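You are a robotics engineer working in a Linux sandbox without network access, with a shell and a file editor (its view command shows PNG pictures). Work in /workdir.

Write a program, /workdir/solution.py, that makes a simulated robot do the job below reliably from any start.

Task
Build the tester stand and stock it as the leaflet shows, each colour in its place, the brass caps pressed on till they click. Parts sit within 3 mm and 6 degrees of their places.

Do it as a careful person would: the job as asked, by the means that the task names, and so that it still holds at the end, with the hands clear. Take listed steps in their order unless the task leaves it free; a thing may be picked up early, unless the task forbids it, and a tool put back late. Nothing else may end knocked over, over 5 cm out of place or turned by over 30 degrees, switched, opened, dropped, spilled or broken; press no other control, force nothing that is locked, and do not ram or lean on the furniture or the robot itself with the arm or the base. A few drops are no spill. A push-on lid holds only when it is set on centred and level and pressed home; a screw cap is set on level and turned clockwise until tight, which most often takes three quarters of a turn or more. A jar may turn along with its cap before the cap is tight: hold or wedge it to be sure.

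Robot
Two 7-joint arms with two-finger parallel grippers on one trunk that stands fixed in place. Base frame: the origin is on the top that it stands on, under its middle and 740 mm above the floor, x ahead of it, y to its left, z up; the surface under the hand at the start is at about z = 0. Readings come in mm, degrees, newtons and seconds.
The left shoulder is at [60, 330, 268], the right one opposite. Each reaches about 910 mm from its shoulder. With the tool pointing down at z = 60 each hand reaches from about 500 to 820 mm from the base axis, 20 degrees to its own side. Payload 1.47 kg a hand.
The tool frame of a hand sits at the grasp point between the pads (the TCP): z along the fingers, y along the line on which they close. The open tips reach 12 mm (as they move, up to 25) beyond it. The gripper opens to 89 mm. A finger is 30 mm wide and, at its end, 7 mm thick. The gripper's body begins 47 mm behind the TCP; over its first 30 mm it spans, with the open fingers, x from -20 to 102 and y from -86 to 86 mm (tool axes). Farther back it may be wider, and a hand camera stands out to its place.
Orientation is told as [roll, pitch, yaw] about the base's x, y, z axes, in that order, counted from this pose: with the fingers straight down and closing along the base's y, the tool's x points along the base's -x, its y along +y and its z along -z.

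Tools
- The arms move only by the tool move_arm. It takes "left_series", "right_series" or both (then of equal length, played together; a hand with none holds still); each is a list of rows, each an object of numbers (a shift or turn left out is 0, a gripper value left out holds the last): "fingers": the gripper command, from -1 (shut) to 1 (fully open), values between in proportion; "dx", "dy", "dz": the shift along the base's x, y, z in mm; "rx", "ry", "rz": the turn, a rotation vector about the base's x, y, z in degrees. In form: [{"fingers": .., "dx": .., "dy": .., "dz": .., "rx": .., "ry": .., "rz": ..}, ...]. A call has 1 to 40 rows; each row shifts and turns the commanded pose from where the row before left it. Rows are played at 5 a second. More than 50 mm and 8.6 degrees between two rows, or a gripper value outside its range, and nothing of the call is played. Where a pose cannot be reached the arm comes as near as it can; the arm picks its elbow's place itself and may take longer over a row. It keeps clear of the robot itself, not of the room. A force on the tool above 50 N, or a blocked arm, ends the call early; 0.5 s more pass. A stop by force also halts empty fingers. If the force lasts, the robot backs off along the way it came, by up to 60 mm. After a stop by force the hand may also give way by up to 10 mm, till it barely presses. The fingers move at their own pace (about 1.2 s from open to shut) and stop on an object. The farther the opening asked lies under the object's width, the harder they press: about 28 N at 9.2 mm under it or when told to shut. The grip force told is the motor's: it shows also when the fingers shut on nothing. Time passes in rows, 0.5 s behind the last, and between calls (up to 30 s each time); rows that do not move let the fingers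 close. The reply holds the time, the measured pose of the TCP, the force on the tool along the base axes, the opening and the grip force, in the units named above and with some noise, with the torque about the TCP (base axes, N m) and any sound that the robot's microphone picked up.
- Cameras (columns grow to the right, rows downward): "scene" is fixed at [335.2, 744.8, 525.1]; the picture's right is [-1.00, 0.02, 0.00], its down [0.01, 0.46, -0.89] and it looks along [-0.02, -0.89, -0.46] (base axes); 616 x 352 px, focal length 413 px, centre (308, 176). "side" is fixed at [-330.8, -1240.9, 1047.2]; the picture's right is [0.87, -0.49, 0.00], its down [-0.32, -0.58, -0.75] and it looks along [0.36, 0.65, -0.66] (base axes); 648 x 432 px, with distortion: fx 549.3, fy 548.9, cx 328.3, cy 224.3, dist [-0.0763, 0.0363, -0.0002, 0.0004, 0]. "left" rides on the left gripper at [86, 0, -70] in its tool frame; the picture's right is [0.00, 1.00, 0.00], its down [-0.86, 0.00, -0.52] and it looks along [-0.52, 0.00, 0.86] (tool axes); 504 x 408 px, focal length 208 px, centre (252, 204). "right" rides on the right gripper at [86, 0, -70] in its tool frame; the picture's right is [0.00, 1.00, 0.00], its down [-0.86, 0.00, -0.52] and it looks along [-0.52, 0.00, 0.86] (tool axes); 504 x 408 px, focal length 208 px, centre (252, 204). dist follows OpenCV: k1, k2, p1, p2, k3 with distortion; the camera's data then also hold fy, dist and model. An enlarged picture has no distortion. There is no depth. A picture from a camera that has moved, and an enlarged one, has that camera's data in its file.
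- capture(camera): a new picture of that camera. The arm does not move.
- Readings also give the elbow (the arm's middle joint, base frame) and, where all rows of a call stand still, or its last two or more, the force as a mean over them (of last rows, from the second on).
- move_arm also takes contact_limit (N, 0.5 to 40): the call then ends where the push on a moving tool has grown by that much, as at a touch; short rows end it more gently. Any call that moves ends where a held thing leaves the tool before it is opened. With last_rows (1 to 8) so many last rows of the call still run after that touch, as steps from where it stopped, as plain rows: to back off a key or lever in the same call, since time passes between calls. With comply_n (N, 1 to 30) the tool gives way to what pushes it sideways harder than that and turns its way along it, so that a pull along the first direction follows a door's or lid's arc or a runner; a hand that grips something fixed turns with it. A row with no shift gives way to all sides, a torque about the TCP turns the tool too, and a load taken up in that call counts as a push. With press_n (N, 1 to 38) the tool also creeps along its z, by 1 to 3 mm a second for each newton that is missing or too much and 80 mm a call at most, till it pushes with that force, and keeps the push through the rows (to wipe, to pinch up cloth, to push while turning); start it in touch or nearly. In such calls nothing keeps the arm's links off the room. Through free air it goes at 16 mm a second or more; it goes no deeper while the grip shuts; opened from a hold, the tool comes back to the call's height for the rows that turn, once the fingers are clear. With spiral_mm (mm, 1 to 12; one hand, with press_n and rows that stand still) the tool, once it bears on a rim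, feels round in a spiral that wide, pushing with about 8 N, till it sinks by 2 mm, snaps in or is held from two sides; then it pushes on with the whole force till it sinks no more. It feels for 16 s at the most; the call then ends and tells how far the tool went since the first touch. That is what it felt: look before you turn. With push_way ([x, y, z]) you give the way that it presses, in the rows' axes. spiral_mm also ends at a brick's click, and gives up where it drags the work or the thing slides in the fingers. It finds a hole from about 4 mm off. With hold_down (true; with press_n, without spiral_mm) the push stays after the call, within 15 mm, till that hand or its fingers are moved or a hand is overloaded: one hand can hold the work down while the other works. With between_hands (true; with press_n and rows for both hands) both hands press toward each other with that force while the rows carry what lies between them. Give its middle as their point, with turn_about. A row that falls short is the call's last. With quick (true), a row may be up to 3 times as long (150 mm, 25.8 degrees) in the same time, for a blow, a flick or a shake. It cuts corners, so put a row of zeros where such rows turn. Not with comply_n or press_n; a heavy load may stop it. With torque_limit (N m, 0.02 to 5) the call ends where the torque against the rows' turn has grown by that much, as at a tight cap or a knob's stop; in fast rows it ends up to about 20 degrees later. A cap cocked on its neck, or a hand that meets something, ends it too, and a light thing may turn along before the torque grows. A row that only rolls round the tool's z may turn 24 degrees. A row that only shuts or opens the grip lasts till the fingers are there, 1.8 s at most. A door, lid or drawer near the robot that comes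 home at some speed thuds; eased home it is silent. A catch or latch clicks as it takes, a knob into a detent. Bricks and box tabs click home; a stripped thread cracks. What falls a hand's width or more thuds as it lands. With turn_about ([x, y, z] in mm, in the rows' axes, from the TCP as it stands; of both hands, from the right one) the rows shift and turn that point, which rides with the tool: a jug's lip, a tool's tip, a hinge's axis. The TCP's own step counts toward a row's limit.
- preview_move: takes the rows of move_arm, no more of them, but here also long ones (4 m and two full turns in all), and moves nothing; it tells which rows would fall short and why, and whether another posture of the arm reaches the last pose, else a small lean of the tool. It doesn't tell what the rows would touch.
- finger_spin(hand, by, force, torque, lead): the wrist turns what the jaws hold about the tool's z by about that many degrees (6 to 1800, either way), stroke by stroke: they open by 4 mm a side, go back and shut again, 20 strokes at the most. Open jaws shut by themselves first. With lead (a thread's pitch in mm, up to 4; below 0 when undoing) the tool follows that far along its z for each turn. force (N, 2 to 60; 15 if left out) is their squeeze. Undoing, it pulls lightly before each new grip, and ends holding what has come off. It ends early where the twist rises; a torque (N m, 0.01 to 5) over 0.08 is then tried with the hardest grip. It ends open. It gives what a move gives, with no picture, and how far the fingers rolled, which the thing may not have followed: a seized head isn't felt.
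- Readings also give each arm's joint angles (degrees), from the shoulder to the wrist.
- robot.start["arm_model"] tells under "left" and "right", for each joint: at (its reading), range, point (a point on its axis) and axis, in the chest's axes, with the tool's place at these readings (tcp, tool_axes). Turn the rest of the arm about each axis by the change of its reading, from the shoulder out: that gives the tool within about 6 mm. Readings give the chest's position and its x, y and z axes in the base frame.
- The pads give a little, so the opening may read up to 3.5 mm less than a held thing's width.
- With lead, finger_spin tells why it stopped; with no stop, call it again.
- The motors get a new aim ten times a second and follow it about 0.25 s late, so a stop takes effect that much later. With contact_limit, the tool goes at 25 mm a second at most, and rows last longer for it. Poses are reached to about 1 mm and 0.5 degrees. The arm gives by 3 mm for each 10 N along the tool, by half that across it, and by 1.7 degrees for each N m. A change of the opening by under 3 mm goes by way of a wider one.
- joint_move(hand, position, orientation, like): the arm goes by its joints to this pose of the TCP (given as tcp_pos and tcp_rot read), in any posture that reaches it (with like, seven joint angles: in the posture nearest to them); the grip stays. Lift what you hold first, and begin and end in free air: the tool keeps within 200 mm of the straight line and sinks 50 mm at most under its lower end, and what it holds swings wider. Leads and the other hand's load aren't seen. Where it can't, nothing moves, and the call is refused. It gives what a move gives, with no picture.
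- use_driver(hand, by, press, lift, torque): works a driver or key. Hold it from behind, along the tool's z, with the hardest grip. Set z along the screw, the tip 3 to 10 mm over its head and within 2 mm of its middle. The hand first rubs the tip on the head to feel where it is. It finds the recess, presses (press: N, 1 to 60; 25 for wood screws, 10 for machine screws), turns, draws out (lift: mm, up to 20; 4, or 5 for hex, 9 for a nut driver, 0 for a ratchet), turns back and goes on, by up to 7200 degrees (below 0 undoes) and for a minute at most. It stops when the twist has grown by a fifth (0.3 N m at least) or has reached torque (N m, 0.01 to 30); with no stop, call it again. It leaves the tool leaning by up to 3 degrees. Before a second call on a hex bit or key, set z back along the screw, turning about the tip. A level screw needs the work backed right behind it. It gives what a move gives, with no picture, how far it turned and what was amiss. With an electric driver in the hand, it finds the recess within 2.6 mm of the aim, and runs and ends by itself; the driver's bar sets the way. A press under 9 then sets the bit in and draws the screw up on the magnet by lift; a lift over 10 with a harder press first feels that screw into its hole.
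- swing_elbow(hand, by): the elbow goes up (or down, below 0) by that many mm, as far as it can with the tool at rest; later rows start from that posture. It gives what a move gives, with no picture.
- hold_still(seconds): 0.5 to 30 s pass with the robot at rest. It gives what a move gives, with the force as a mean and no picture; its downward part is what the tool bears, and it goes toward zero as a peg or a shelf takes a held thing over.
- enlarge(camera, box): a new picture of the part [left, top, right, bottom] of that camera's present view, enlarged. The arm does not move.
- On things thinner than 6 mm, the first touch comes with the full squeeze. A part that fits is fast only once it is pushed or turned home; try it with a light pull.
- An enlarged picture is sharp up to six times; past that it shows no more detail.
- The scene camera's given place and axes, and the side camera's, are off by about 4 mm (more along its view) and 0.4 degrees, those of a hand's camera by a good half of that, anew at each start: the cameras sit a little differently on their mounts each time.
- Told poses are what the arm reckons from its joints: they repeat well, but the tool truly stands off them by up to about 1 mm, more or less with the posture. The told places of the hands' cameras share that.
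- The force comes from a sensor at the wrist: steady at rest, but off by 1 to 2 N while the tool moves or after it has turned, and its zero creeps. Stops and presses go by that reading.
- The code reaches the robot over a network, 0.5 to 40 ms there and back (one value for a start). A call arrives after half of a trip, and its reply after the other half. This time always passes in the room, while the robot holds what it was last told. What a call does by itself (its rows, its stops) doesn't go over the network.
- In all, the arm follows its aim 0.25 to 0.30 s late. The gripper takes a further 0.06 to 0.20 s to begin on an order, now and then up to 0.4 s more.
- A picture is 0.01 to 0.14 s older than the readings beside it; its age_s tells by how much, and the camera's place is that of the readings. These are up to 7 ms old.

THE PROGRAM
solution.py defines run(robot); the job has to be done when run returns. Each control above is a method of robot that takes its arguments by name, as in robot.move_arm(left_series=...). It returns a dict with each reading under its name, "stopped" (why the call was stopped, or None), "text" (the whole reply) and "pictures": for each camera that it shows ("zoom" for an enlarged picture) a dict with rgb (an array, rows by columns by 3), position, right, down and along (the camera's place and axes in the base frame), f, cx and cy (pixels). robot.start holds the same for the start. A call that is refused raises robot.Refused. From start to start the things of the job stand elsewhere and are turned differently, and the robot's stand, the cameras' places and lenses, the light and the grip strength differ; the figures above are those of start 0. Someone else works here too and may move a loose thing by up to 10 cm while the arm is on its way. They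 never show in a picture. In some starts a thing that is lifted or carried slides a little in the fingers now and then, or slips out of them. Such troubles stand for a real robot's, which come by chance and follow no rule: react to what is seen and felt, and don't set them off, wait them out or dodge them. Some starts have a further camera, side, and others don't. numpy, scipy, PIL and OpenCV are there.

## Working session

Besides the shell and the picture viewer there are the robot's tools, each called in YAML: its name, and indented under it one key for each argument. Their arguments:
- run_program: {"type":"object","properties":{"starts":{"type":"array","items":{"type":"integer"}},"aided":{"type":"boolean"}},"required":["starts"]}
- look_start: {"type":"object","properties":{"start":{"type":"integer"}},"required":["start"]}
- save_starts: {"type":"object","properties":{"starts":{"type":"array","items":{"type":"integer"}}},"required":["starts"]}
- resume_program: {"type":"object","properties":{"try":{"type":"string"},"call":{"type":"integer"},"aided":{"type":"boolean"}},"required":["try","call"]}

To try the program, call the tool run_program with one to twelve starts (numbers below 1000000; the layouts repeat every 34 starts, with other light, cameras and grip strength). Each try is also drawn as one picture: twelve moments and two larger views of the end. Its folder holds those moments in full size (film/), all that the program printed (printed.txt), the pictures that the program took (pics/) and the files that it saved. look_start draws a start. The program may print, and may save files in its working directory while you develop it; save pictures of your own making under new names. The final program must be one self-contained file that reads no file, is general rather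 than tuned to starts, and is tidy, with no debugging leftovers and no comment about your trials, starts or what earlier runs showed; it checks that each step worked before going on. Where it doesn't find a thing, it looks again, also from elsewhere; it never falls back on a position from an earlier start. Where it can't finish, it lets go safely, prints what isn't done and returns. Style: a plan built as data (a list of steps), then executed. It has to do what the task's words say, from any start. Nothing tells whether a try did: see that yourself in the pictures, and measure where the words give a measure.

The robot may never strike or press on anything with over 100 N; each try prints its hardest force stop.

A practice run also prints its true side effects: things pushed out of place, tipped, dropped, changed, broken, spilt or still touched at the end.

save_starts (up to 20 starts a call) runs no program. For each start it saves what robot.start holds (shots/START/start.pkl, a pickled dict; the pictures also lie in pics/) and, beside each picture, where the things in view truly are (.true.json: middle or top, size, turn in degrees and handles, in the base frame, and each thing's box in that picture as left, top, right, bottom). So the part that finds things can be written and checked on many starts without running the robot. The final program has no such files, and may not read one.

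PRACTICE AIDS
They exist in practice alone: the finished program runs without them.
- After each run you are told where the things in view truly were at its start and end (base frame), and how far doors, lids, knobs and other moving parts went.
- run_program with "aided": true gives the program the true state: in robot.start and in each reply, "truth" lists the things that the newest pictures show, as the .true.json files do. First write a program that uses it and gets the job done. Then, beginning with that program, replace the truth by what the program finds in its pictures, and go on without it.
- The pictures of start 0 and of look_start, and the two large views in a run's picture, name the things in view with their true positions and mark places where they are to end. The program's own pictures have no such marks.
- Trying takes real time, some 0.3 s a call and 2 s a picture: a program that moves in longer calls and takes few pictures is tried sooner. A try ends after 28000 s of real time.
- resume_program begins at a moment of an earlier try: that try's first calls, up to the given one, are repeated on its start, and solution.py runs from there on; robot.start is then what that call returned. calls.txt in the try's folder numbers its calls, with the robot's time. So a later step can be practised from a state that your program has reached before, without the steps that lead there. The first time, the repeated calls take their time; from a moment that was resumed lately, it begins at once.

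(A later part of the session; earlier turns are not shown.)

```bash
cd /workdir && ls && cat build.sh && wc -l src/*.py dev/*.py && cat src/a_geom.py src/b_arm.py src/c_parts.py
```

```text
__pycache__
build.sh
dev
m.png
m_scene.png
mont.py
pics
runs
shots
solution.py
src
start0
#!/bin/bash
# concatenates the sources; further files given as arguments are appended
cd /workdir
cat src/[a-z]_*.py "$@" > solution.py
cat src/[a-z]_*.py > dev/lib.py
python3 -m py_compile solution.py
   176 src/a_geom.py
   166 src/b_arm.py
   229 src/c_parts.py
   324 src/d_vision.py
   261 src/e_motion.py
   218 src/f_finding.py
    91 src/g_grasping.py
   342 src/h_building.py
    13 src/z_main.py
    23 dev/crop.py
    57 dev/dbg.py
    79 dev/ex.py
    26 dev/exp1.py
    30 dev/exp2.py
    28 dev/exp3.py
    52 dev/kin0.py
  1820 dev/lib.py
    25 dev/mock.py
    37 dev/model_main.py
    34 dev/open0.py
    25 dev/pole.py
    43 dev/replay.py
    15 dev/res.py
    27 dev/survey_main.py
    16 dev/t1.py
    17 dev/t10.py
    33 dev/t11.py
    12 dev/t12.py
    23 dev/t2.py
    17 dev/t3.py
     9 dev/t4.py
    22 dev/t5.py
    14 dev/t6.py
    24 dev/t7.py
    36 dev/t8.py
    21 dev/t9.py
    39 dev/vis.py
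  4424 total
"""Builds the tester stand and stocks it as its leaflet shows.

The hand cameras find every part by fitting a model of it to their pictures. A planner
picks hand, grasp and posture, each part is measured in the fingers before it goes in,
and each step is checked by sight before the next one begins. Units: mm, degrees, N.
"""
import itertools
from collections import namedtuple

import cv2
import numpy as np
from scipy.sparse.csgraph import dijkstra
from scipy.spatial.transform import Rotation

# ---------------------------------------------------------------- poses

UP = np.array([0.0, 0.0, 1.0])


def pose(place=(0, 0, 0), axes=None):
    T = np.eye(4)
    T[:3, 3] = place
    if axes is not None:
        T[:3, :3] = axes
    return T


def shift(x=0.0, y=0.0, z=0.0):
    return pose((x, y, z))


def turn(x=0.0, y=0.0, z=0.0):
    """The turn given by a rotation vector in degrees."""
    return pose(axes=Rotation.from_rotvec([x, y, z], degrees=True).as_matrix())


def inverse(T):
    return pose(-T[:3, :3].T @ T[:3, 3], T[:3, :3].T)


def apply(T, points):
    """Points carried by a pose, or by each of a stack of poses."""
    moved = np.asarray(points, float) @ np.swapaxes(T[..., :3, :3], -1, -2)
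    return moved + (T[:3, 3] if T.ndim == 2 else T[..., None, :3, 3])


def rotvec(axes):
    return Rotation.from_matrix(axes[:3, :3]).as_rotvec(degrees=True)


def gap(A, B):
    """Distance and angle between two poses."""
    return (np.linalg.norm(A[:3, 3] - B[:3, 3]),
            np.linalg.norm(rotvec(A[:3, :3] @ B[:3, :3].T)))


def unit(v):
    return v / (np.linalg.norm(v, axis=-1, keepdims=True) + 1e-12)


def angle(a, b):
    return np.degrees(np.arccos(np.clip(unit(a) @ unit(b), -1, 1)))


def heading(v):
    return np.degrees(np.arctan2(v[1], v[0]))


def twisted(T, twists):
    """T moved by each twist (shift, then rotation vector) along its own axes."""
    twists = np.atleast_2d(twists)
    moves = np.tile(np.eye(4), (len(twists), 1, 1))
    moves[:, :3, :3] = Rotation.from_rotvec(twists[:, 3:], degrees=True).as_matrix()
    moves[:, :3, 3] = twists[:, :3]
    return T @ moves


def ramp(values, low, high):
    return np.clip((values - low) / (high - low), 0, 1)


def lattice(*axes):
    return np.array(list(itertools.product(*axes)), float)


def span(half, step):
    n = int(round(half / step))
    return np.arange(-n, n + 1) * step


# ---------------------------------------------------------------- solids

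Solid = namedtuple("Solid", "pose half round")


def block(size, middle=(0, 0, 0)):
    return Solid(shift(*middle), np.array(size) / 2.0, False)


def rod(diameter, low, high):
    half = np.array([diameter, diameter, high - low]) / 2.0
    return Solid(shift(z=(low + high) / 2.0), half, True)


def placed(T, solids):
    return [s._replace(pose=T @ s.pose) for s in solids]


def solid_distance(solid, points):
    local = np.abs((points - solid.pose[:3, 3]) @ solid.pose[:3, :3])
    if solid.round:
        out = np.stack([np.hypot(local[..., 0], local[..., 1]), local[..., 2]], -1) - solid.half[1:]
    else:
        out = local - solid.half
    return np.linalg.norm(np.maximum(out, 0), axis=-1) + np.minimum(out.max(-1), 0)


def room(balls, solids, far=60.0):
    """Least distance between each set of balls (..., n, 4) and the solids, up to `far`."""
    flat = balls.reshape(-1, 4)
    best = np.full(len(flat), far)
    reach = flat[:, 3] + far
    for solid in solids:
        extent = np.abs(solid.pose[:3, :3]) @ solid.half
        near = np.flatnonzero(np.abs(flat[:, 2] - solid.pose[2, 3]) < extent[2] + reach)
        for k in (1, 0):
            near = near[np.abs(flat[near, k] - solid.pose[k, 3]) < extent[k] + reach[near]]
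        if len(near):
            found = solid_distance(solid, flat[near, :3]) - flat[near, 3]
            best[near] = np.minimum(best[near], found)
    return best.reshape(balls.shape[:-1]).min(-1)


def ball_room(a, b):
    """Least distance between two sets of balls, for each of a stack."""
    squares = ((a[..., :3] ** 2).sum(-1)[..., :, None] + (b[..., :3] ** 2).sum(-1)[..., None, :]
               - 2 * a[..., :3] @ np.swapaxes(b[..., :3], -1, -2))
    apart = np.sqrt(np.maximum(squares, 0)) - a[..., :, None, 3] - b[..., None, :, 3]
    return apart.min((-1, -2))


def carried(T, balls):
    centres = apply(T, balls[:, :3])
    return np.concatenate([centres, np.broadcast_to(balls[:, 3:], centres.shape[:-1] + (1,))], -1)


def balls_of(solids, step=16.0):
    """Balls that stand in for the solids in a test for collisions."""
    out = []
    for s in solids:
        radius = min(s.half.min(), 15.0 if s.round else 5.0)
        inner = s.half - radius
        axes = [np.linspace(-h, h, int(np.ceil(2 * h / step)) + 1) for h in inner]
        centres = lattice(*axes)
        if s.round:
            centres[:, :2] = unit(centres[:, :2]) * inner[0]
        out.append(np.c_[apply(s.pose, centres), np.full(len(centres), radius)])
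    return np.vstack(out)


def entry(eye, ways, solid, slack=0.0):
    """Where each ray from the eye enters the solid, in lengths of its way; inf if it misses."""
    start = (eye - solid.pose[:3, 3]) @ solid.pose[:3, :3]
    way = ways @ solid.pose[:3, :3] + 1e-9
    half = solid.half - slack
    a, b = (-half - start) / way, (half - start) / way
    enter, leave = np.minimum(a, b), np.maximum(a, b)
    if solid.round:
        square = way[..., 0] ** 2 + way[..., 1] ** 2
        middle = -(way[..., :2] @ start[:2]) / square
        root = np.sqrt(np.maximum(middle ** 2 - (start[:2] @ start[:2] - half[0] ** 2) / square, 0))
        enter[..., 0], leave[..., 0] = middle - root, middle + root
    enter = np.maximum(np.maximum(enter[..., 0], enter[..., 1]), np.maximum(enter[..., 2], 0))
    return np.where(enter < np.minimum(np.minimum(leave[..., 0], leave[..., 1]), leave[..., 2]), enter, np.inf)


# ---------------------------------------------------------------- the robot's body

HANDS = ("left", "right")
SIDE = {"left": 1.0, "right": -1.0}
SHOULDER = {hand: np.array([60.0, 330.0 * SIDE[hand], 267.9]) for hand in HANDS}
SENSE = {"left": np.array([-1.0, 1, -1, 1, -1, 1, -1]), "right": np.ones(7)}
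LIMITS = np.array([[-175, 175], [-116, 118], [-175, 175], [-3, 181],
                   [-175, 175], [-95, 178], [-175, 175]], float)
UPPER_ARM, FOREARM, WRIST = np.array([[52.5, 0, 293], [-77.5, 0, 342.5], [-76, 0, 246.8]])
FLANGE = np.diag([-1.0, -1.0, 1.0])
DOWN = pose(axes=np.diag([-1.0, 1.0, -1.0]))
CAMERA_TILT = 31.1
MOUNT = shift(85.6, 0, -70.4) @ turn(y=-CAMERA_TILT) @ turn(z=90)
OPEN = 88.8
PARKED = np.array([-30.0, -10, 0, 65, 0, 80, 0])

# The camera mast, the feet of the arms, the table top and the wall behind it.
MAST = [rod(92, 0, 88), block((180, 52, 16), (-17, 0, 92)), block((130, 100, 150), (-135, 0, 780)),
        *placed(shift(-3, 0, 95) @ turn(y=-15), [rod(38, 0, 640)])]
FEET = [solid for hand in HANDS for solid in placed(
    shift(*SHOULDER[hand][:2]), [rod(130, 0, 12), block((50, 60, 50), (-65, 0, 35))])]
TABLE = block((4000, 4000, 200), (0, 0, -100))
WALL = block((200, 4000, 4000), (870, 0, 0))

# Balls (x, y, z, radius) that fill the links of the right arm; the left is its mirror image.
LINK_BALLS = [np.array(link, float) for link in (
    [(0, 0, -235, 52), (0, 0, -175, 48), (0, 0, -115, 48), (0, 0, -55, 48), (0, 0, 0, 48)],
    [(0, 65, 0, 48), (0, 68, 55, 48), (0, 65, 110, 50), (0, 0, 110, 50), (0, 0, 175, 48)],
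    [(-40, 0, -70, 46), (0, 10, 0, 46)],
    [(0, -50, 0, 46), (-40, -55, 45, 44), (-77, -30, 80, 46), (-77, 0, 110, 44), (-77, 0, 170, 44)],
    [(0, 0, -130, 42), (0, -30, -80, 38), (0, -60, -35, 35), (0, -55, 0, 40)],
    [(0, 0, 0, 44), (-40, 0, 0, 44), (-76, 0, -15, 42), (-76, 0, 45, 40), (-76, 0, 85, 38)])]
PALM_BALLS = np.array(
    [(x, y, -57, 11) for x in (-11, 5, 21) for y in (-40, -20, 0, 20, 40)]
    + [(x, y, z, r) for x, z, r in ((5, -78, 28), (3, -104, 32), (0, -132, 36)) for y in (-25, 0, 25)]
    + [(-46, y, z, 11) for y in (-9, 9) for z in (-91, -109)]
    + [(50, 0, -113, 8), (68, 0, -102, 8), (92, -8, -83, 20), (92, 8, -83, 20)], float)


def tip_reach(width):
    """How far the finger tips reach beyond the TCP at this opening."""
    return np.sqrt(54.73 ** 2 - (width / 2 - 9.4) ** 2) - 30.04


def knuckle(width):
    """y and z of the outermost point of a finger's linkage."""
    return 46 + 0.37 * width, -41 - 0.3 * width


def finger_balls(width):
    tip, (y, z) = tip_reach(width), knuckle(width)
    inner = width / 2
    one = [(x, inner + 3, tip - back, 3) for x in (-12.5, -4, 4, 12.5) for back in (3, 12, 24, 37)]
    one += [(x, inner + 8, tip - back, 5) for x in (-4, 4) for back in (15, 25, 35)]
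    one += [(x, inner + 10, tip - 46, 8) for x in (-7, 7)]
    one += [(0, (inner + 14 + y) / 2, (tip - 46 + z) / 2, 9), (0, y, z, 9)]
    one = np.array(one, float)
    return np.vstack([one, one * [1, -1, 1, 1]])


def hand_balls(width):
    return np.vstack([finger_balls(width), PALM_BALLS])


def hand_solids(width):
    """The parts of a hand that hide things from its own camera, with a little to spare."""
    tip, (y, z) = tip_reach(width), knuckle(width)
    out = [block((64, 104, 105), (1, 0, -98))]
    for s in (-1, 1):
        start, end = np.array([0, s * (width / 2 + 11), tip - 46]), np.array([0, s * y, z])
        slope = np.degrees(np.arctan2(end[2] - start[2], end[1] - start[1]))
        link = block((18, np.linalg.norm(end - start) + 18, 24))
        out += [block((33.5, 8, 44), (0, s * (width / 2 + 3), tip - 20.6)),
                block((19, 9, 36), (0, s * (width / 2 + 10), tip - 26)),
                block((31, 20, 36), (0, s * (width / 2 + 10), tip - 55)),
                link._replace(pose=pose((start + end) / 2) @ turn(x=slope))]
    return out


def _about(axis, radians):
    c, s = np.cos(radians), np.sin(radians)
    i, j = (0, 1) if axis == 2 else (2, 0)
    R = np.zeros(np.shape(radians) + (3, 3))
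    R[..., axis, axis] = 1
    R[..., i, i], R[..., i, j], R[..., j, i], R[..., j, j] = c, -s, s, c
    return R


def link_poses(hand, joints):
    """Poses of the six links and of the tool, for one posture or a stack of them."""
    radians = np.radians(np.asarray(joints, float) * SENSE[hand])
    steps = {2: UPPER_ARM, 5: WRIST, 3: FOREARM}
    axes, place, out = np.eye(3), SHOULDER[hand], []
    for k in range(7):
        axes = axes @ _about(1 if k % 2 else 2, radians[..., k])
        if k - 1 in (3, 5):
            place = place + out[-1][..., :3, :3] @ steps[k - 1]
        elif k == 2:
            place = place + axes @ steps[k]
        T = np.zeros(radians.shape[:-1] + (4, 4))
        T[..., :3, :3], T[..., :3, 3], T[..., 3, 3] = axes @ FLANGE if k == 6 else axes, place, 1
        out.append(T)
    return out


def link_balls(hand, links):
    return [carried(T, balls * [1, -SIDE[hand], 1, 1]) for T, balls in zip(links, LINK_BALLS)]


def postures(hand, tool, step=4.0):
    """The postures that put the tool at this pose, one set for each value of the last joint."""
    last = np.radians(span(172, step))
    sixth = tool[:3, :3] @ FLANGE @ _about(2, -last)
    line = tool[:3, 3] - sixth @ WRIST - SHOULDER[hand]
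    upper, fore = np.linalg.norm(UPPER_ARM), np.linalg.norm(FOREARM)
    bend = ((line ** 2).sum(1) - upper ** 2 - fore ** 2) / (2 * upper * fore)
    fourth = (np.arccos(np.clip(bend, -1, 1)) + np.arctan2(UPPER_ARM[0], UPPER_ARM[2])
              - np.arctan2(FOREARM[0], FOREARM[2]))
    folded = UPPER_ARM + _about(1, fourth) @ FOREARM
    slant = np.arctan2(folded[:, 0], folded[:, 2])
    along = unit(line)
    share = (along * sixth[:, :, 1]).sum(1)
    first = unit(sixth[:, :, 1] - share[:, None] * along)
    cosine = -share / (np.tan(fourth - slant) * np.sqrt(1 - share ** 2 + 1e-12))
    valid = (np.abs(bend) < 1) & (np.abs(cosine) < 1)
    sine = np.sqrt(np.clip(1 - cosine ** 2, 0, 1))
    out = []
    for swivel in (1, -1):
        across = cosine[:, None] * first + swivel * sine[:, None] * np.cross(along, first)
        third = np.stack([across, np.cross(along, across), along], -1) @ _about(1, -slant)
        rest = np.swapaxes(third @ _about(1, fourth), 1, 2) @ sixth
        for s in (1, -1):
            out.append(np.stack([
                np.arctan2(s * third[:, 1, 2], s * third[:, 0, 2]),
                s * np.arccos(np.clip(third[:, 2, 2], -1, 1)),
                np.arctan2(s * third[:, 2, 1], -s * third[:, 2, 0]), fourth,
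                np.arctan2(-rest[:, 0, 1], rest[:, 1, 1]),
                np.arctan2(-rest[:, 2, 0], rest[:, 2, 2]), last], 1)[valid])
    joints = np.degrees(np.vstack(out)) * SENSE[hand]
    return joints[joint_slack(joints) > 1.5]


def joint_slack(joints):
    return np.minimum(joints - LIMITS[:, 0], LIMITS[:, 1] - joints).min(-1)


def self_room(links, tool_balls):
    """Room between the far end of an arm and its own column and upper arm."""
    column = np.concatenate(links[:2], -2)
    return np.minimum(ball_room(np.concatenate([links[4], links[5], tool_balls], -2), column),
                      ball_room(tool_balls, np.concatenate([links[2], links[3]], -2)))


def strain(hand, joints):
    """How awkward postures are: elbow low or aside, joints near their ends, arm stretched."""
    links = link_poses(hand, joints)
    elbow, wrist = (links[k][..., :3, 3] - SHOULDER[hand] for k in (2, 4))
    aside = np.abs((elbow * unit(np.cross(wrist, UP))).sum(-1))
    ends = np.minimum(joints - LIMITS[:, 0], LIMITS[:, 1] - joints)
    return (aside / 120 + np.maximum(60 - elbow[..., 2], 0) / 40
            + (np.maximum(14 - ends, 0) ** 2).sum(-1) / 50
            + (np.abs(joints[..., [0, 2, 4]]) ** 2).sum(-1) / 150 ** 2
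            + np.maximum(np.linalg.norm(wrist, axis=-1) - 600, 0) ** 2 / 500
            + np.maximum(20 - np.abs(joints[..., 5]), 0) / 10 + 1.5 * (joints[..., 5] < 0))


# ---------------------------------------------------------------- the parts
# A part's frame has z up from the middle of its foot and x along its length. An edge sample
# is a point, a direction and the normals of the two faces that meet there; a paint sample
# is a point and a normal, filed under a tint ("own" stands for the colour of the thing).


def segment(a, b, first, second, step):
    a, b = np.array(a, float), np.array(b, float)
    count = max(1, round(np.linalg.norm(b - a) / step))
    return [(a + (b - a) * (k + 0.5) / count, unit(b - a), first, second) for k in range(count)]


def prism(outline, thickness, step):
    """The edges of an outline (x, z; anticlockwise from the front) drawn out along y."""
    corners = np.array([(x, 0, z) for x, z in outline], float)
    ahead = np.roll(corners, -1, 0)
    normals, half = unit(np.cross(ahead - corners, [0, -1, 0])), np.array([0, thickness / 2, 0])
    out = []
    for k, (a, b) in enumerate(zip(corners, ahead)):
        out += segment(a - half, a + half, normals[k - 1], normals[k], step)
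        for face in (half, -half):
            out += segment(a + face, b + face, normals[k], unit(face), step)
    return out


def slab(length, thickness, low, high, step):
    x = length / 2
    return prism([(-x, low), (x, low), (x, high), (-x, high)], thickness, step)


def mirrored(half):
    return half + [(-x, z) for x, z in half[::-1]]


def slot(x, y, z, length, width, step, normal=UP):
    corners = [(x + i * length / 2, y + j * width / 2, z) for i, j in ((1, 1), (-1, 1), (-1, -1), (1, -1))]
    return [e for k in range(4) for e in segment(corners[k - 1], corners[k], normal, normal, step)]


def spokes(count):
    angles = np.arange(count) * 2 * np.pi / count
    return np.c_[np.cos(angles), np.sin(angles), np.zeros(count)]


def ring(radius, z, step, x=0.0, y=0.0, faces=(90, 90)):
    """A level circle; `faces` tells how far the normals that meet there point upward."""
    return [((x, y, z) + radius * out, np.cross(UP, out),
             *(np.cos(rise) * out + np.sin(rise) * UP for rise in np.radians(faces)))
            for out in spokes(round(2 * np.pi * radius / step))]


def flank(profile, step):
    """Samples (radius, z, normal's radial and upward part) along a turned profile."""
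    return [(p[0], p[2], way[2], -way[0]) for (r0, z0), (r1, z1) in profile
            for p, way, _, _ in segment((r0, 0, z0), (r1, 0, z1), UP, UP, step)]


def patch(xs, ys, zs, normal):
    return [(point, normal) for point in lattice(xs, ys, zs)]


def band(radius, heights, count=8):
    return [(radius * out + z * UP, out) for out in spokes(count) for z in heights]


def both_faces(xs, thickness, zs):
    return [p for s in (1, -1) for p in patch(xs, [s * thickness / 2], zs, (0, s, 0))]


# The jaws close along the part's y (across = 0) or x (across = 90) on `width`, `x` from its
# middle. The fingers go down to the height `tip`; slanted, they go `reach` past the middle.
Grip = namedtuple("Grip", "across width x tip reach cost")


class Kind:
    """The shape, the look and the handling of one kind of thing; no holes reach into its core."""

    def __init__(self, name, solids, edges, paint, flanks=(), turns=(0, 180), lying=(), grips=(), core=None):
        self.name, self.solids, self.turns, self.grips = name, solids, turns, grips
        self.core = [core] if core else solids
        self.edges, self.flanks = np.array(edges, float), np.array(flanks, float).reshape(-1, 4)
        self.paint = {tint: np.array(samples, float) for tint, samples in paint.items()}
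        self.round = bool(len(flanks))
        self.corners = np.vstack([apply(s.pose, s.half * (
            np.vstack([spokes(12) + UP, spokes(12) - UP]) if s.round else lattice(*[(-1, 1)] * 3)))
            for s in solids])
        self.middle = (self.corners.min(0) + self.corners.max(0)) / 2
        self.radius = np.linalg.norm(self.corners - self.middle, axis=1).max()
        self.rests = [np.eye(4)] + [turn(*way) for way in lying]
        self.flip = pose(self.middle) @ turn(y=180) @ pose(-self.middle)
        self.balls = balls_of(solids) if grips else None

    def outline(self, eyes, skip=1):
        """Edge points and directions for each eye (in the part's frame), and which face it."""
        points, ways, *normals = np.swapaxes(self.edges[::skip], 0, 1)
        facing = np.maximum(*(eyes @ n.T - (n * points).sum(1) for n in normals)) > 0
        points, ways = (np.broadcast_to(a, (len(eyes),) + a.shape) for a in (points, ways))
        radius, z, outward, upward = self.flanks[::skip].T
        cosine = ((radius - upward * (eyes[:, 2:] - z) / outward)
                  / (np.hypot(eyes[:, :1], eyes[:, 1:2]) + 1e-6))
        for side in (1, -1) if self.round else ():
            around = np.arctan2(eyes[:, 1:2], eyes[:, :1]) + side * np.arccos(np.clip(cosine, -1, 1))
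            c, s = np.cos(around), np.sin(around)
            points = np.hstack([points, np.stack([radius * c, radius * s, z + 0 * c], -1)])
            ways = np.hstack([ways, np.stack([-upward * c, -upward * s, outward + 0 * c], -1)])
            facing = np.hstack([facing, np.abs(cosine) < 0.9])
        return points, ways, facing


COLUMNS = (-93, -31, 31, 93)
COLOURS = ("purple", "pink", "green", "yellow")
ON_SIDE, ON_END, UPSIDE_DOWN = (90, 0, 0), (0, 90, 0), (180, 0, 0)

BASE = Kind(
    "base", [block((300, 172, 26), (0, 0, 13))],
    slot(0, 0, 26, 300, 172, 6)
    + [e for x in COLUMNS for e in ring(20.65, 26, 4, x, -32) + slot(x, -72, 26, 43.2, 5.3, 4)]
    + [e for s in (1, -1) for e in slot(132 * s, 26, 26, 13, 51, 4) + slot(110 * s, 70, 26, 17, 17, 4)],
    {"wood": patch((-140, -62, 0, 62, 140), (-60, 10, 78), [26], UP)},
    turns=(0,), core=block((300, 172, 10), (0, 0, 5)))
CHEEK = Kind(
    "cheek", [block((50, 12, 60), (0, 0, 30)), block((22, 12, 20), (0, 0, 70))],
    prism(mirrored([(25, 1.5), (25, 60), (11, 60), (11, 78.9)]), 12, 2.5) + slot(0, 0, 80.1, 19.8, 9.8, 2.5),
    {"wood": both_faces((-18, 0, 18), 12, (20, 50)) + patch((-18, 18), [0], [60], UP)},
    lying=[ON_SIDE, ON_END], grips=[Grip(90, 50, 0, 30, 4.5, 0), Grip(0, 12, 0, 40, 16, 1.5)])
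SHELF = Kind(
    "shelf", [block((290, 50, 20), (0, 0, 10))],
    slot(0, 0, 20, 290, 50, 5) + slab(290, 50, 0, 20, 14)
    + [e for x in COLUMNS for e in ring(15.5, 20, 3.5, x)]
    + [e for s in (1, -1) for e in slot(132 * s, 0, 20, 13, 23, 3)],
    {"wood": patch((-118, -62, 0, 62, 118), (-18, 0, 18), [20], UP)},
    grips=[Grip(0, 50, x, 3, 16, abs(x) / 40) for x in (0, -62, 62)], core=block((290, 50, 5), (0, 0, 2.5)))
BOTTLE = Kind(
    "serum bottle", [rod(30, 0, 57), rod(20, 57, 79), rod(9.4, 79, 96)],
    ring(15, 2.4, 3, faces=(-90, 0)) + ring(15.1, 17.3, 3, faces=(0, 0)) + ring(15.2, 50, 3, faces=(0, 0))
    + ring(9.6, 77.9, 2.5, faces=(30, 90)) + ring(4.6, 93.3, 2.5, faces=(10, 60)),
    {"own": band(15, (20, 47)), "dark": band(10, (66, 75), 5) + patch((-6, 6), (-6, 6), [79], UP)
     + patch([0], [0], (90, 94), UP)},
    flank([((15.1, 3), (15.1, 54)), ((10.5, 64), (10.5, 77)), ((4.95, 80), (4.95, 92))], 3),
    turns=range(0, 360, 30), lying=[ON_SIDE], grips=[Grip(0, 30, 0, 32, 12, 0), Grip(0, 30, 0, 20, 12, 0.3)])
JAR = Kind(
    "cream jar", [rod(40, 0, 40)],
    ring(20, 2.2, 3.5, faces=(-90, 0)) + ring(20.1, 15.1, 3, faces=(0, 0))
    + ring(20.2, 38.8, 3, faces=(0, 45)) + ring(18.8, 40.3, 2.5, faces=(45, 90)),
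    {"own": band(20, [32]) + patch((-12, 0, 12), (-12, 0, 12), [40], UP)},
    flank([((20.1, 3), (20.1, 38))], 3),
    turns=range(0, 360, 30), lying=[ON_SIDE, UPSIDE_DOWN], grips=[Grip(0, 40, 0, 20, 17, 0), Grip(0, 40, 0, 8, 17, 0.3)])
PLATE = Kind(
    "name plate", [block((42, 4, 34), (0, 0, 17))], slab(42, 4, 1.2, 34, 2),
    {"own": both_faces(span(14, 4.7), 4, (6, 9, 12)) + both_faces((-17, 0, 17), 4, (18, 31.5))
     + patch((-15, -5, 5, 15), [0], [34], UP)
     + [p for s in (1, -1) for p in patch([21 * s], [0], (4, 12, 20, 28), (s, 0, 0))]},
    lying=[ON_SIDE], grips=[Grip(90, 42, 0, 18.5, 1, 0), Grip(0, 4, 0, 19, 16, 3)])
POST = Kind(
    "forked post",
    [block((16, 16, 170), (0, 0, 85))] + [block((16, 5.4, 52), (0, y, 196)) for y in (-5.3, 5.3)],
    [(turn(z=90)[:3, :3] @ np.array(e).T).T for e in prism(
        mirrored([(8, 1.5), (8, 221.6), (2.5, 221.6), (2.5, 170)]), 16, 3)],
    {"brown": band(8, (40, 90, 140, 165), 4)},
    lying=[ON_SIDE, ON_END],
    grips=[Grip(across, 16, 0, tip, 6.5, cost) for across in (0, 90) for tip, cost in ((170, 0), (115, 0.5))])
SIGN = Kind(
    "header sign", [block((256, 4, 38), (0, 0, 33)), block((202, 4, 14), (0, 0, 7))],
    prism(mirrored([(101, 1.2), (101, 15.2), (128, 15.2), (128, 52)]), 4, 3),
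    {"green": both_faces((-115, -90, -70, 70, 90, 115), 4, (25, 45)) + patch(span(100, 40), [0], [52], UP)},
    lying=[ON_SIDE], grips=[Grip(0, 4, -36, 22, 16, 0), Grip(0, 4, 0, 22, 16, 1)])
CAP = Kind(
    "brass cap", [block((23.2, 23.2, 13), (0, 0, 6.5))],
    slab(23.2, 23.2, 0, 10.2, 2.5) + slot(0, 0, 13, 22.4, 22.4, 2.5),
    {"brass": patch((-7, 0, 7), (-7, 0, 7), [13], UP) + band(11.6, [6], 4)},
    turns=range(0, 360, 90), lying=[ON_SIDE, UPSIDE_DOWN], grips=[Grip(0, 23.2, 0, 2.5, 9.5, 0)])

# Where the rack holds its parts, and the size of each holder.
RACK_PLACES = ([(CHEEK, shift(x, 30, 9), (60, 21, 8)) for x in (-105, -20)]
               + [(PLATE, shift(x, 88, 9) @ turn(z=90), (52, 13, 8)) for x in (-120, -65, -10, 45)]
               + [(POST, shift(115, y, 9) @ turn(z=90), (26, 26, 24)) for y in (85, 30)]
               + [(SIGN, shift(0, -25, 9), (212, 13, 10))])
RACK = Kind(
    "rack", [block((300, 240, 9), (0, 0, 4.5))]
    + [s for _, T, size in RACK_PLACES for s in placed(T, [block(size, (0, 0, size[2] / 2))])],
    slot(0, 0, 9, 300, 240, 6),
    {"wood": patch(span(130, 65), (-100, -60, 0, 65), [9], UP),
     "green": [(point + (0, -25, 9), normal) for point, normal in SIGN.paint["green"]]},
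    turns=(0,), core=block((300, 240, 9), (0, 0, 4.5)))
BOARD = Kind("board", [block((250, 230, 9), (0, 0, 4.5))], slot(0, 0, 9, 250, 230, 6),
             {"wood": patch(span(110, 55), span(100, 50), [9], UP)})

# The leaflet leans back; its plan view shows the colours of the four columns as discs.
PAGE = turn(x=55)
PAGE_RULES = [((-210, 0), (210, 0)), ((-210, 0), (-210, 297)), ((210, 0), (210, 297))]
DISCS = apply(PAGE, [(x, 29, 4) for x in (88, 113, 138, 163)])
LEAFLET = Kind(
    "leaflet", placed(PAGE, [block((424, 300, 8), (0, 148, 0))]) + [block((424, 110, 130), (0, 150, 65))],
    [np.array(e) @ PAGE[:3, :3].T for e in slot(127, 41, 4, 121, 64, 5) + [
        e for a, b in PAGE_RULES for e in segment((*a, 4), (*b, 4), UP, UP, 10)]],
    {"wood": np.array(patch((73, 100, 125, 150, 178), (18, 41, 60), [4], UP)) @ PAGE[:3, :3].T}, turns=(0,))


class Thing:
    """One thing on the table. `pose` is None while its place is not known."""

    def __init__(self, kind, colour=None):
        self.kind, self.colour = kind, colour
        self.pose = self.holder = None

    def __str__(self):
        return f"{self.colour} {self.kind.name}" if self.colour else self.kind.name

    def solids(self):
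        return placed(self.pose, self.kind.solids)

    def middle(self):
        return apply(self.pose, self.kind.middle)

    def corners(self):
        return apply(self.pose, self.kind.corners)

    def upright(self):
        return angle(self.pose[:3, 2], UP) < 10


def matched(kind, T, like):
    """Of the poses in which the part looks as it does at T, the one nearest to `like`."""
    relative = T[:3, :3].T @ like[:3, :3]
    twist = heading((relative[0, 0] + relative[1, 1], relative[1, 0] - relative[0, 1]))
    step = 360 / len(kind.turns)
    return T @ turn(z=twist if kind.round else step * round(twist / step))
```

```bash
cd /workdir && cat src/d_vision.py
```

```text
# ---------------------------------------------------------------- seeing

# For each tint: its hue, how far that may be off, and the saturation from which it counts.
TINTS = {"purple": (269, 27, 0.2), "pink": (344, 17, 0.22), "green": (124, 42, 0.18),
         "yellow": (44, 10, 0.55), "brass": (43, 10, 0.62), "wood": (33, 13, 0.3), "brown": (22, 16, 0.3)}
OPPONENT = np.array([[0.33, 0.34, 0.33], [0.8, -0.8, 0], [0.35, 0.35, -0.7]], np.float32)
DEPTH_CELL = 3


def colour_cast(pictures):
    """The colour that grey things have in these pictures."""
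    pixels = np.vstack([p[::4, ::4].reshape(-1, 3) for p in pictures]).astype(np.float32) + 1
    pixels = pixels[(pixels.min(1) > 0.72 * pixels.max(1)) & (pixels.min(1) > 45) & (pixels.max(1) < 245)]
    return np.median(pixels / pixels.mean(1, keepdims=True), 0) if len(pixels) > 100 else np.ones(3, np.float32)


class View:
    """A picture from an arm's camera, with the parts of the robot that are in its way."""

    def __init__(self, picture, arm, blinds):
        self.arm, self.told, self.blinds = arm, arm.tool @ MOUNT, blinds
        self.load = arm.load.solids() if arm.load else []
        self.f, self.centre = picture["f"], np.array([picture["cx"], picture["cy"]]) - 0.5
        self.rgb = np.asarray(picture["rgb"])
        self.size = np.array(self.rgb.shape[1::-1])
        self.maps = {}

    def camera(self):
        return self.told @ self.arm.mount

    def pixels(self, points):
        """Where points given in the camera's frame appear."""
        return self.centre + self.f * points[..., :2] / np.maximum(points[..., 2:], 1.0)

    def rays(self, pixels):
        return np.concatenate([(pixels - self.centre) / self.f, np.ones(pixels.shape[:-1] + (1,))], -1)

    def smooth(self):
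        if "smooth" not in self.maps:
            self.maps["smooth"] = cv2.GaussianBlur(self.rgb.astype(np.float32), (0, 0), 0.7) @ OPPONENT.T
        return self.maps["smooth"]

    def grain(self, blur):
        """For each pixel, the doubled direction of the edges near it; near 1 long on a clear edge."""
        if blur not in self.maps:
            image = cv2.GaussianBlur(self.smooth(), (0, 0), 0.45 * blur)
            dx, dy = (cv2.Sobel(image, -1, *order) * (np.hypot(0.9, 0.45 * blur) / 3.2)
                      for order in ((1, 0), (0, 1)))
            xx, yy, xy = ((a * b).sum(-1) for a, b in ((dx, dx), (dy, dy), (dx, dy)))
            power = xx + yy + (0.16 * image[..., 0] + 4) ** 2
            self.maps[blur] = cv2.GaussianBlur(np.dstack([(xx - yy) / power, 2 * xy / power]), (0, 0), 0.5 * blur)
        return self.maps[blur]

    def tint(self, name):
        """How well each pixel matches a tint, from 0 to 1."""
        if "hsv" not in self.maps:
            balanced = cv2.GaussianBlur(self.rgb.astype(np.float32), (0, 0), 0.8) / self.arm.cast
            self.maps["hsv"] = cv2.split(cv2.cvtColor(balanced.astype(np.float32), cv2.COLOR_RGB2HSV))
        if name not in self.maps:
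            hue, saturation, value = self.maps["hsv"]
            light = value / np.percentile(value[::8, ::8], 70)
            if name == "dark":
                self.maps[name] = ramp(light, 0.6, 0.35)
            else:
                middle, width, least = TINTS[name]
                off = np.abs((hue - middle + 180) % 360 - 180)
                self.maps[name] = (ramp(off, 1.4 * width, 0.7 * width) * ramp(value, 14, 28)
                                   * ramp(saturation, least - 0.1, least + 0.08)
                                   * (ramp(light, 0.9, 0.7) if name == "brown" else 1))
        return self.maps[name]

    def depths(self, solids):
        """How far the camera sees in each cell of its picture before one of the solids."""
        cells = np.ceil(self.size / DEPTH_CELL).astype(int)
        rays = self.rays(np.dstack(np.meshgrid(*map(np.arange, cells))) * DEPTH_CELL + 1.0)
        depth = np.full(cells[::-1], 1e4, np.float32)
        for solid in placed(inverse(self.camera()), solids):
            corners = apply(solid.pose, solid.half * lattice(*[(-1, 1)] * 3))
            if corners[:, 2].max() > 10:
                spots = self.pixels(corners) / DEPTH_CELL
                (u0, v0), (u1, v1) = np.clip([spots.min(0) - 1, spots.max(0) + 2], 0, cells).astype(int)
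                if u1 > u0 and v1 > v0:
                    depth[v0:v1, u0:u1] = np.minimum(depth[v0:v1, u0:u1], entry(np.zeros(3), rays[v0:v1, u0:u1], solid))
        return depth


class Sight:
    """A view of one thing among the solids that may hide it."""

    def __init__(self, view, solids=()):
        if "blinds" not in view.maps:
            view.maps["blinds"] = cv2.erode(view.depths(view.blinds), np.ones((3, 3), np.uint8))
        self.view, self.depth = view, np.minimum(view.maps["blinds"], view.depths(solids))

    def scale(self, T):
        """The size of a pixel at this pose."""
        return np.linalg.norm(T[:3, 3] - self.view.told[:3, 3]) / self.view.f

    def spots(self, points):
        """The pixels of points in the camera's frame, and which of them are in plain view."""
        pixels = self.view.pixels(points)
        inside = np.clip(pixels, 2, self.view.size - 3)
        u, v = np.moveaxis((inside + 0.5).astype(int), -1, 0)
        seen = ((pixels[..., 0] == inside[..., 0]) & (pixels[..., 1] == inside[..., 1]) & (points[..., 2] > 20)
                & (points[..., 2] < self.depth[v // DEPTH_CELL, u // DEPTH_CELL] + 3))
        return (v, u), seen

    def edge_votes(self, kind, poses, coarse):
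        """For each pose, the summed likeness of its outline to the picture, and the count."""
        local = inverse(self.view.camera()) @ poses
        eyes = -np.einsum("nji,nj->ni", local[:, :3, :3], local[:, :3, 3])
        skip = max(1, len(kind.edges) // (70 if len(poses) > 1500 else 160))
        points, ways, facing = kind.outline(eyes, skip)
        points, ways = apply(local, points), ways @ np.swapaxes(local[:, :3, :3], 1, 2)
        at, seen = self.spots(points)
        seen &= facing
        du, dv = (ways[..., k] * points[..., 2] - ways[..., 2] * points[..., k] for k in (0, 1))
        distance = np.median(np.linalg.norm(local[:, :3, 3], axis=1))
        grain = self.view.grain(2 ** int(np.clip(np.round(np.log2(coarse * self.view.f / distance)), 0, 4)))[at]
        likeness = (grain[..., 0] * (dv ** 2 - du ** 2) - grain[..., 1] * 2 * du * dv) / (du ** 2 + dv ** 2 + 1e-6)
        return np.array([(likeness * seen).sum(1), seen.sum(1)]) * skip

    def paint_votes(self, samples, tint, poses):
        local = inverse(self.view.camera()) @ poses
        points, normals = apply(local, samples[:, 0]), samples[:, 1] @ np.swapaxes(local[:, :3, :3], 1, 2)
        at, seen = self.spots(points)
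        weight = seen * ramp(-(normals * unit(points)).sum(-1), 0.1, 0.5)
        return np.array([(self.view.tint(tint)[at] * weight).sum(1), weight.sum(1)])

    def matches(self, kind, T, reach):
        """For each visible edge sample: its place, the way across it, and the nearest edges."""
        camera = self.view.camera()
        local = inverse(camera) @ T
        eye = inverse(local)[:3, 3]
        points, ways, facing = (a[0] for a in kind.outline(eye[None]))
        rays = points - eye
        length = np.linalg.norm(rays, axis=1)
        for solid in kind.solids:
            facing = facing & (entry(eye, rays, solid, 0.5) > 1 - 3 / length)
        points, ways = apply(local, points), ways @ local[:3, :3].T
        across = np.cross(unit(points), ways)
        slant = np.linalg.norm(across, axis=1)
        keep = facing & self.spots(points)[1] & (slant > 0.15)
        points, ways, across = points[keep], ways[keep] / slant[keep, None], unit(across[keep])
        if not len(points):
            return None
        pixel = np.median(points[:, 2]) / self.view.f
        step = max(0.7 * pixel, reach / 30)
        offsets = span(reach + 3 * step, step)
        image = self.view.smooth()
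        profile = 0
        for along in span(max(1.5 * pixel, 0.8), max(0.75 * pixel, 0.4)):
            line = (points + along * ways)[:, None] + offsets[:, None] * across[:, None]
            profile = profile + cv2.remap(image, self.view.pixels(line).astype(np.float32), None,
                                          cv2.INTER_LINEAR, borderMode=cv2.BORDER_REPLICATE) / 5
        rise = np.linalg.norm(profile[:, 2:] - profile[:, :-2], axis=-1)
        before, here, after = rise[:, :-2], rise[:, 1:-1], rise[:, 2:]
        contrast = here / (0.045 * profile[:, 2:-2, 0] + 2.5)
        strength = np.where((here > before) & (here >= after), contrast ** 2 / (contrast ** 2 + 1), 0)
        places = offsets[2:-2] + step * np.clip((after - before) / (2 * (2 * here - before - after) + 1e-6), -0.5, 0.5)
        best = np.argsort(-strength / (1 + (places / reach) ** 2), axis=1)[:, :4]
        places, strength = (np.take_along_axis(a, best, 1) for a in (places, strength))
        return Matches(apply(camera, points), across @ camera[:3, :3].T, places, strength,
                       slant[keep], np.full(len(points), pixel))


Matches = namedtuple("Matches", "points across places strength slant pixel")
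Fit = namedtuple("Fit", "pose edges paint count")


def paint_share(thing, poses, sights):
    """How well the colours at each pose are those of the thing."""
    total, count = np.stack([
        sum(s.paint_votes(samples, thing.colour if tint == "own" else tint, poses) for s in sights)
        for tint, samples in thing.kind.paint.items()], 1)
    weight = np.minimum(count, 2) + 0.1
    return np.prod(((total + 0.02) / (count + 1)) ** (weight / weight.sum(0)), 0)


def likeness(thing, poses, sights, coarse):
    out = []
    for part in np.array_split(poses, len(poses) // 4000 + 1):
        total, count = sum(s.edge_votes(thing.kind, part, coarse) for s in sights)
        out.append(total / (count + 0.15 * len(thing.kind.edges)) + 0.4 * paint_share(thing, part, sights))
    return np.concatenate(out)


def moved(poses, frames, twists):
    """Each pose moved by a twist along the axes of its frame."""
    return twisted(frames, twists) @ np.linalg.inv(frames) @ poses


def central(kind, poses, axes=None):
    """Frames at the middle of the part, with the given axes or those of the table."""
    frames = np.tile(pose(axes=axes), (len(poses), 1, 1))
    frames[:, :3, 3] = apply(poses, kind.middle[None])[:, 0]
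    return frames


def distinct(kind, poses, scores, apart, most):
    """The best poses, leaving out those that nearly repeat a better one."""
    order = np.argsort(-scores)[:60 * most]
    reach = np.abs(kind.corners - kind.middle).max(0)
    axes = poses[order, :3, :3]
    first = axes[:, :, 0] * (not kind.round)
    marks = np.hstack([apply(poses[order], kind.middle[None])[:, 0], axes[:, :, 2] * reach[2] * 0.7,
                       first * reach[0] * 0.7 if len(kind.turns) == 1 else first * first[:, :1] * reach[0] * 0.5])
    kept, free = [], np.ones(len(order), bool)
    while free.any() and len(kept) < most:
        k = np.argmax(free)
        kept.append(order[k])
        free &= np.linalg.norm(marks - marks[k], axis=1) > apart
    return poses[kept]


def narrow(thing, poses, sights, coarse, sigma, axes, random, most=24):
    """Anneals a cloud of poses toward those that look most like the thing."""
    kind = thing.kind
    while True:
        best = distinct(kind, poses, likeness(thing, poses, sights, coarse), 1.5 * coarse, most)
        if coarse < 1.3:
            return best
        spread = np.minimum(sigma, np.repeat([0.7 * coarse, np.degrees(0.9 * coarse / kind.radius)], 3))
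        poses = np.repeat(best, 40, 0)
        twists = random.normal(size=(len(poses), 6)) * spread
        twists[::40] = 0
        poses = moved(poses, central(kind, poses, axes), twists)
        coarse, most = coarse / 1.6, max(8, int(most / 1.4))


def levers(frame, found):
    """How far each matched sample moves across its edge with each twist of the frame."""
    across = found.across @ frame[:3, :3]
    return np.hstack([across, np.radians(np.cross(apply(inverse(frame), found.points), across))])


def twist_between(frame, start, end):
    change = inverse(frame) @ end @ inverse(start) @ frame
    return np.r_[change[:3, 3], rotvec(change)]


MOUNT_SIGMA = np.array([2.5, 2.5, 2.5, 0.3, 0.3, 0.3])

# A thing's pose starts at `pose` and is held near `expected` by `sigma`, along the axes of `frame`.
Prior = namedtuple("Prior", "thing pose sights expected frame sigma")


def refine(priors, arms=()):
    """Pulls the outlines of things onto the edges seen; also solves for these arms' camera mounts."""
    stiffness = np.concatenate([p.sigma for p in priors] + [MOUNT_SIGMA] * len(arms)) ** -2.0
    poses = [p.pose for p in priors]
    for blur in (1.6, 1.0, 0.6, 0.4)[int(priors[0].sigma[:3].max() < 1.5):]:
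        found = [(p, s.view, s.matches(p.thing.kind, T, 3 * blur * max(1, s.scale(T))))
                 for p, T in zip(priors, poses) for s in p.sights]
        found = [item for item in found if item[2]]
        if not found:
            return [Fit(T, 0.0, 0.0, 0) for T in poses]
        slopes = np.vstack([np.hstack([levers(p.frame, f) * (p is owner) for p in priors]
                                      + [levers(view.camera(), f) * -int(arm is view.arm) for arm in arms])
                            for owner, view, f in found])
        places, strength, slant, pixel = (np.concatenate([getattr(f, name) for *_, f in found])
                                          for name in ("places", "strength", "slant", "pixel"))
        width = blur * np.maximum(1, 1.3 * pixel)[:, None]
        trust = 0.25 * slant / np.maximum(0.3, 0.6 * pixel) ** 2
        offset = np.concatenate([twist_between(p.frame, p.expected, T) for p, T in zip(priors, poses)]
                                + [twist_between(np.eye(4), np.eye(4), arm.mount) for arm in arms])
        step = np.zeros(len(stiffness))
        for _ in range(5):
            pull = strength * np.exp(-0.5 * ((places - (slopes @ step)[:, None]) / width) ** 2)
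            weight = pull / (pull.sum(1, keepdims=True) + 0.25) * trust[:, None]
            step = np.linalg.solve((slopes.T * weight.sum(1)) @ slopes + np.diag(stiffness),
                                   slopes.T @ (weight * places).sum(1) - stiffness * offset)
        twists = step.reshape(-1, 6)
        poses = [moved(T, p.frame, twist)[0] for p, T, twist in zip(priors, poses, twists)]
        for arm, twist in zip(arms, twists[len(priors):]):
            arm.mount = twisted(arm.mount, twist)[0]
    near = (strength * np.exp(-0.5 * ((places - (slopes @ step)[:, None]) / (1.3 * width)) ** 2)).max(1)
    shares = [slant * np.concatenate([np.full(len(f.points), p is owner) for owner, _, f in found]) for p in priors]
    return [Fit(T, near @ share / (share.sum() + 5), paint_share(p.thing, T[None], p.sights)[0], share.sum())
            for p, T, share in zip(priors, poses, shares)]


def lowest(kind, poses):
    return apply(poses, kind.corners)[..., 2].min(-1)


def guesses(thing, sights, rest, floors, count, random):
    """Poses that lay a level edge of the thing on an edge that is seen beside its colour."""
    kind, spots = thing.kind, []
    for sight in sights:
        view, camera = sight.view, sight.view.camera()
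        tint = np.max([view.tint(thing.colour if name == "own" else name) for name in kind.paint
                       if name != "dark"], 0)
        grain = view.grain(1)
        v, u = np.nonzero((cv2.dilate(cv2.blur(tint, (2, 2)), np.ones((5, 5))) > 0.55)
                          & (np.hypot(grain[..., 0], grain[..., 1]) > 0.3))
        normal = np.arctan2(grain[v, u, 1], grain[v, u, 0]) / 2
        pixels = np.c_[u, v]
        rays = [view.rays(p) @ camera[:3, :3].T for p in (pixels, pixels + np.c_[-np.sin(normal), np.cos(normal)])]
        depth = sight.depth[v // DEPTH_CELL, u // DEPTH_CELL]
        found = np.hstack([np.tile(camera[:3, 3], (len(u), 1)), rays[0], np.cross(*rays), depth[:, None]])
        spots.append(found[(rays[0][:, 2] < -0.2) & (camera[2, 3] + depth * rays[0][:, 2] < max(floors) + 8)])
    spots = np.vstack(spots)
    if not len(spots):
        return np.zeros((0, 4, 4))
    tries = 4 * count
    poses = np.tile(rest, (tries, 1, 1))
    if kind.grips:
        lean = random.normal(size=(tries, 3)) * [1, 1, 0] * min(30, 600 / kind.radius if not kind.round else 30)
        poses = twisted(np.eye(4), np.c_[0 * lean, lean * (random.random((tries, 1)) < 0.3)]) @ poses
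    poses[:, 2, 3] = random.choice(floors, tries) - lowest(kind, poses)
    edges = np.array([*kind.edges, *(((r, 0, z), UP, UP, UP) for r, z, _, _ in kind.flanks)])
    edge = edges[random.integers(len(edges), size=tries)] @ np.swapaxes(poses[:, :3, :3], 1, 2)
    level = np.flatnonzero((np.abs(edge[:, 1, 2]) < 0.25) & (edge[:, 2:, 2].max(1) > -0.1))[:count]
    poses, edge = poses[level], edge[level]
    eye, ray, normal = np.swapaxes(spots[random.integers(len(spots), size=len(poses)), :9].reshape(-1, 3, 3), 0, 1)
    target = eye + ray * ((edge[:, 0, 2] + poses[:, 2, 3] - eye[:, 2]) / ray[:, 2])[:, None]
    yaw = heading(normal.T) + random.choice((-90, 90), len(poses)) - heading(edge[:, 1].T)
    spin = twisted(np.eye(4), np.outer(yaw, [0, 0, 0, 0, 0, 1]))
    poses = spin @ poses
    poses[:, :2, 3] = (target - (spin[:, :3, :3] @ edge[:, 0, :, None])[..., 0])[:, :2]
    return poses
```

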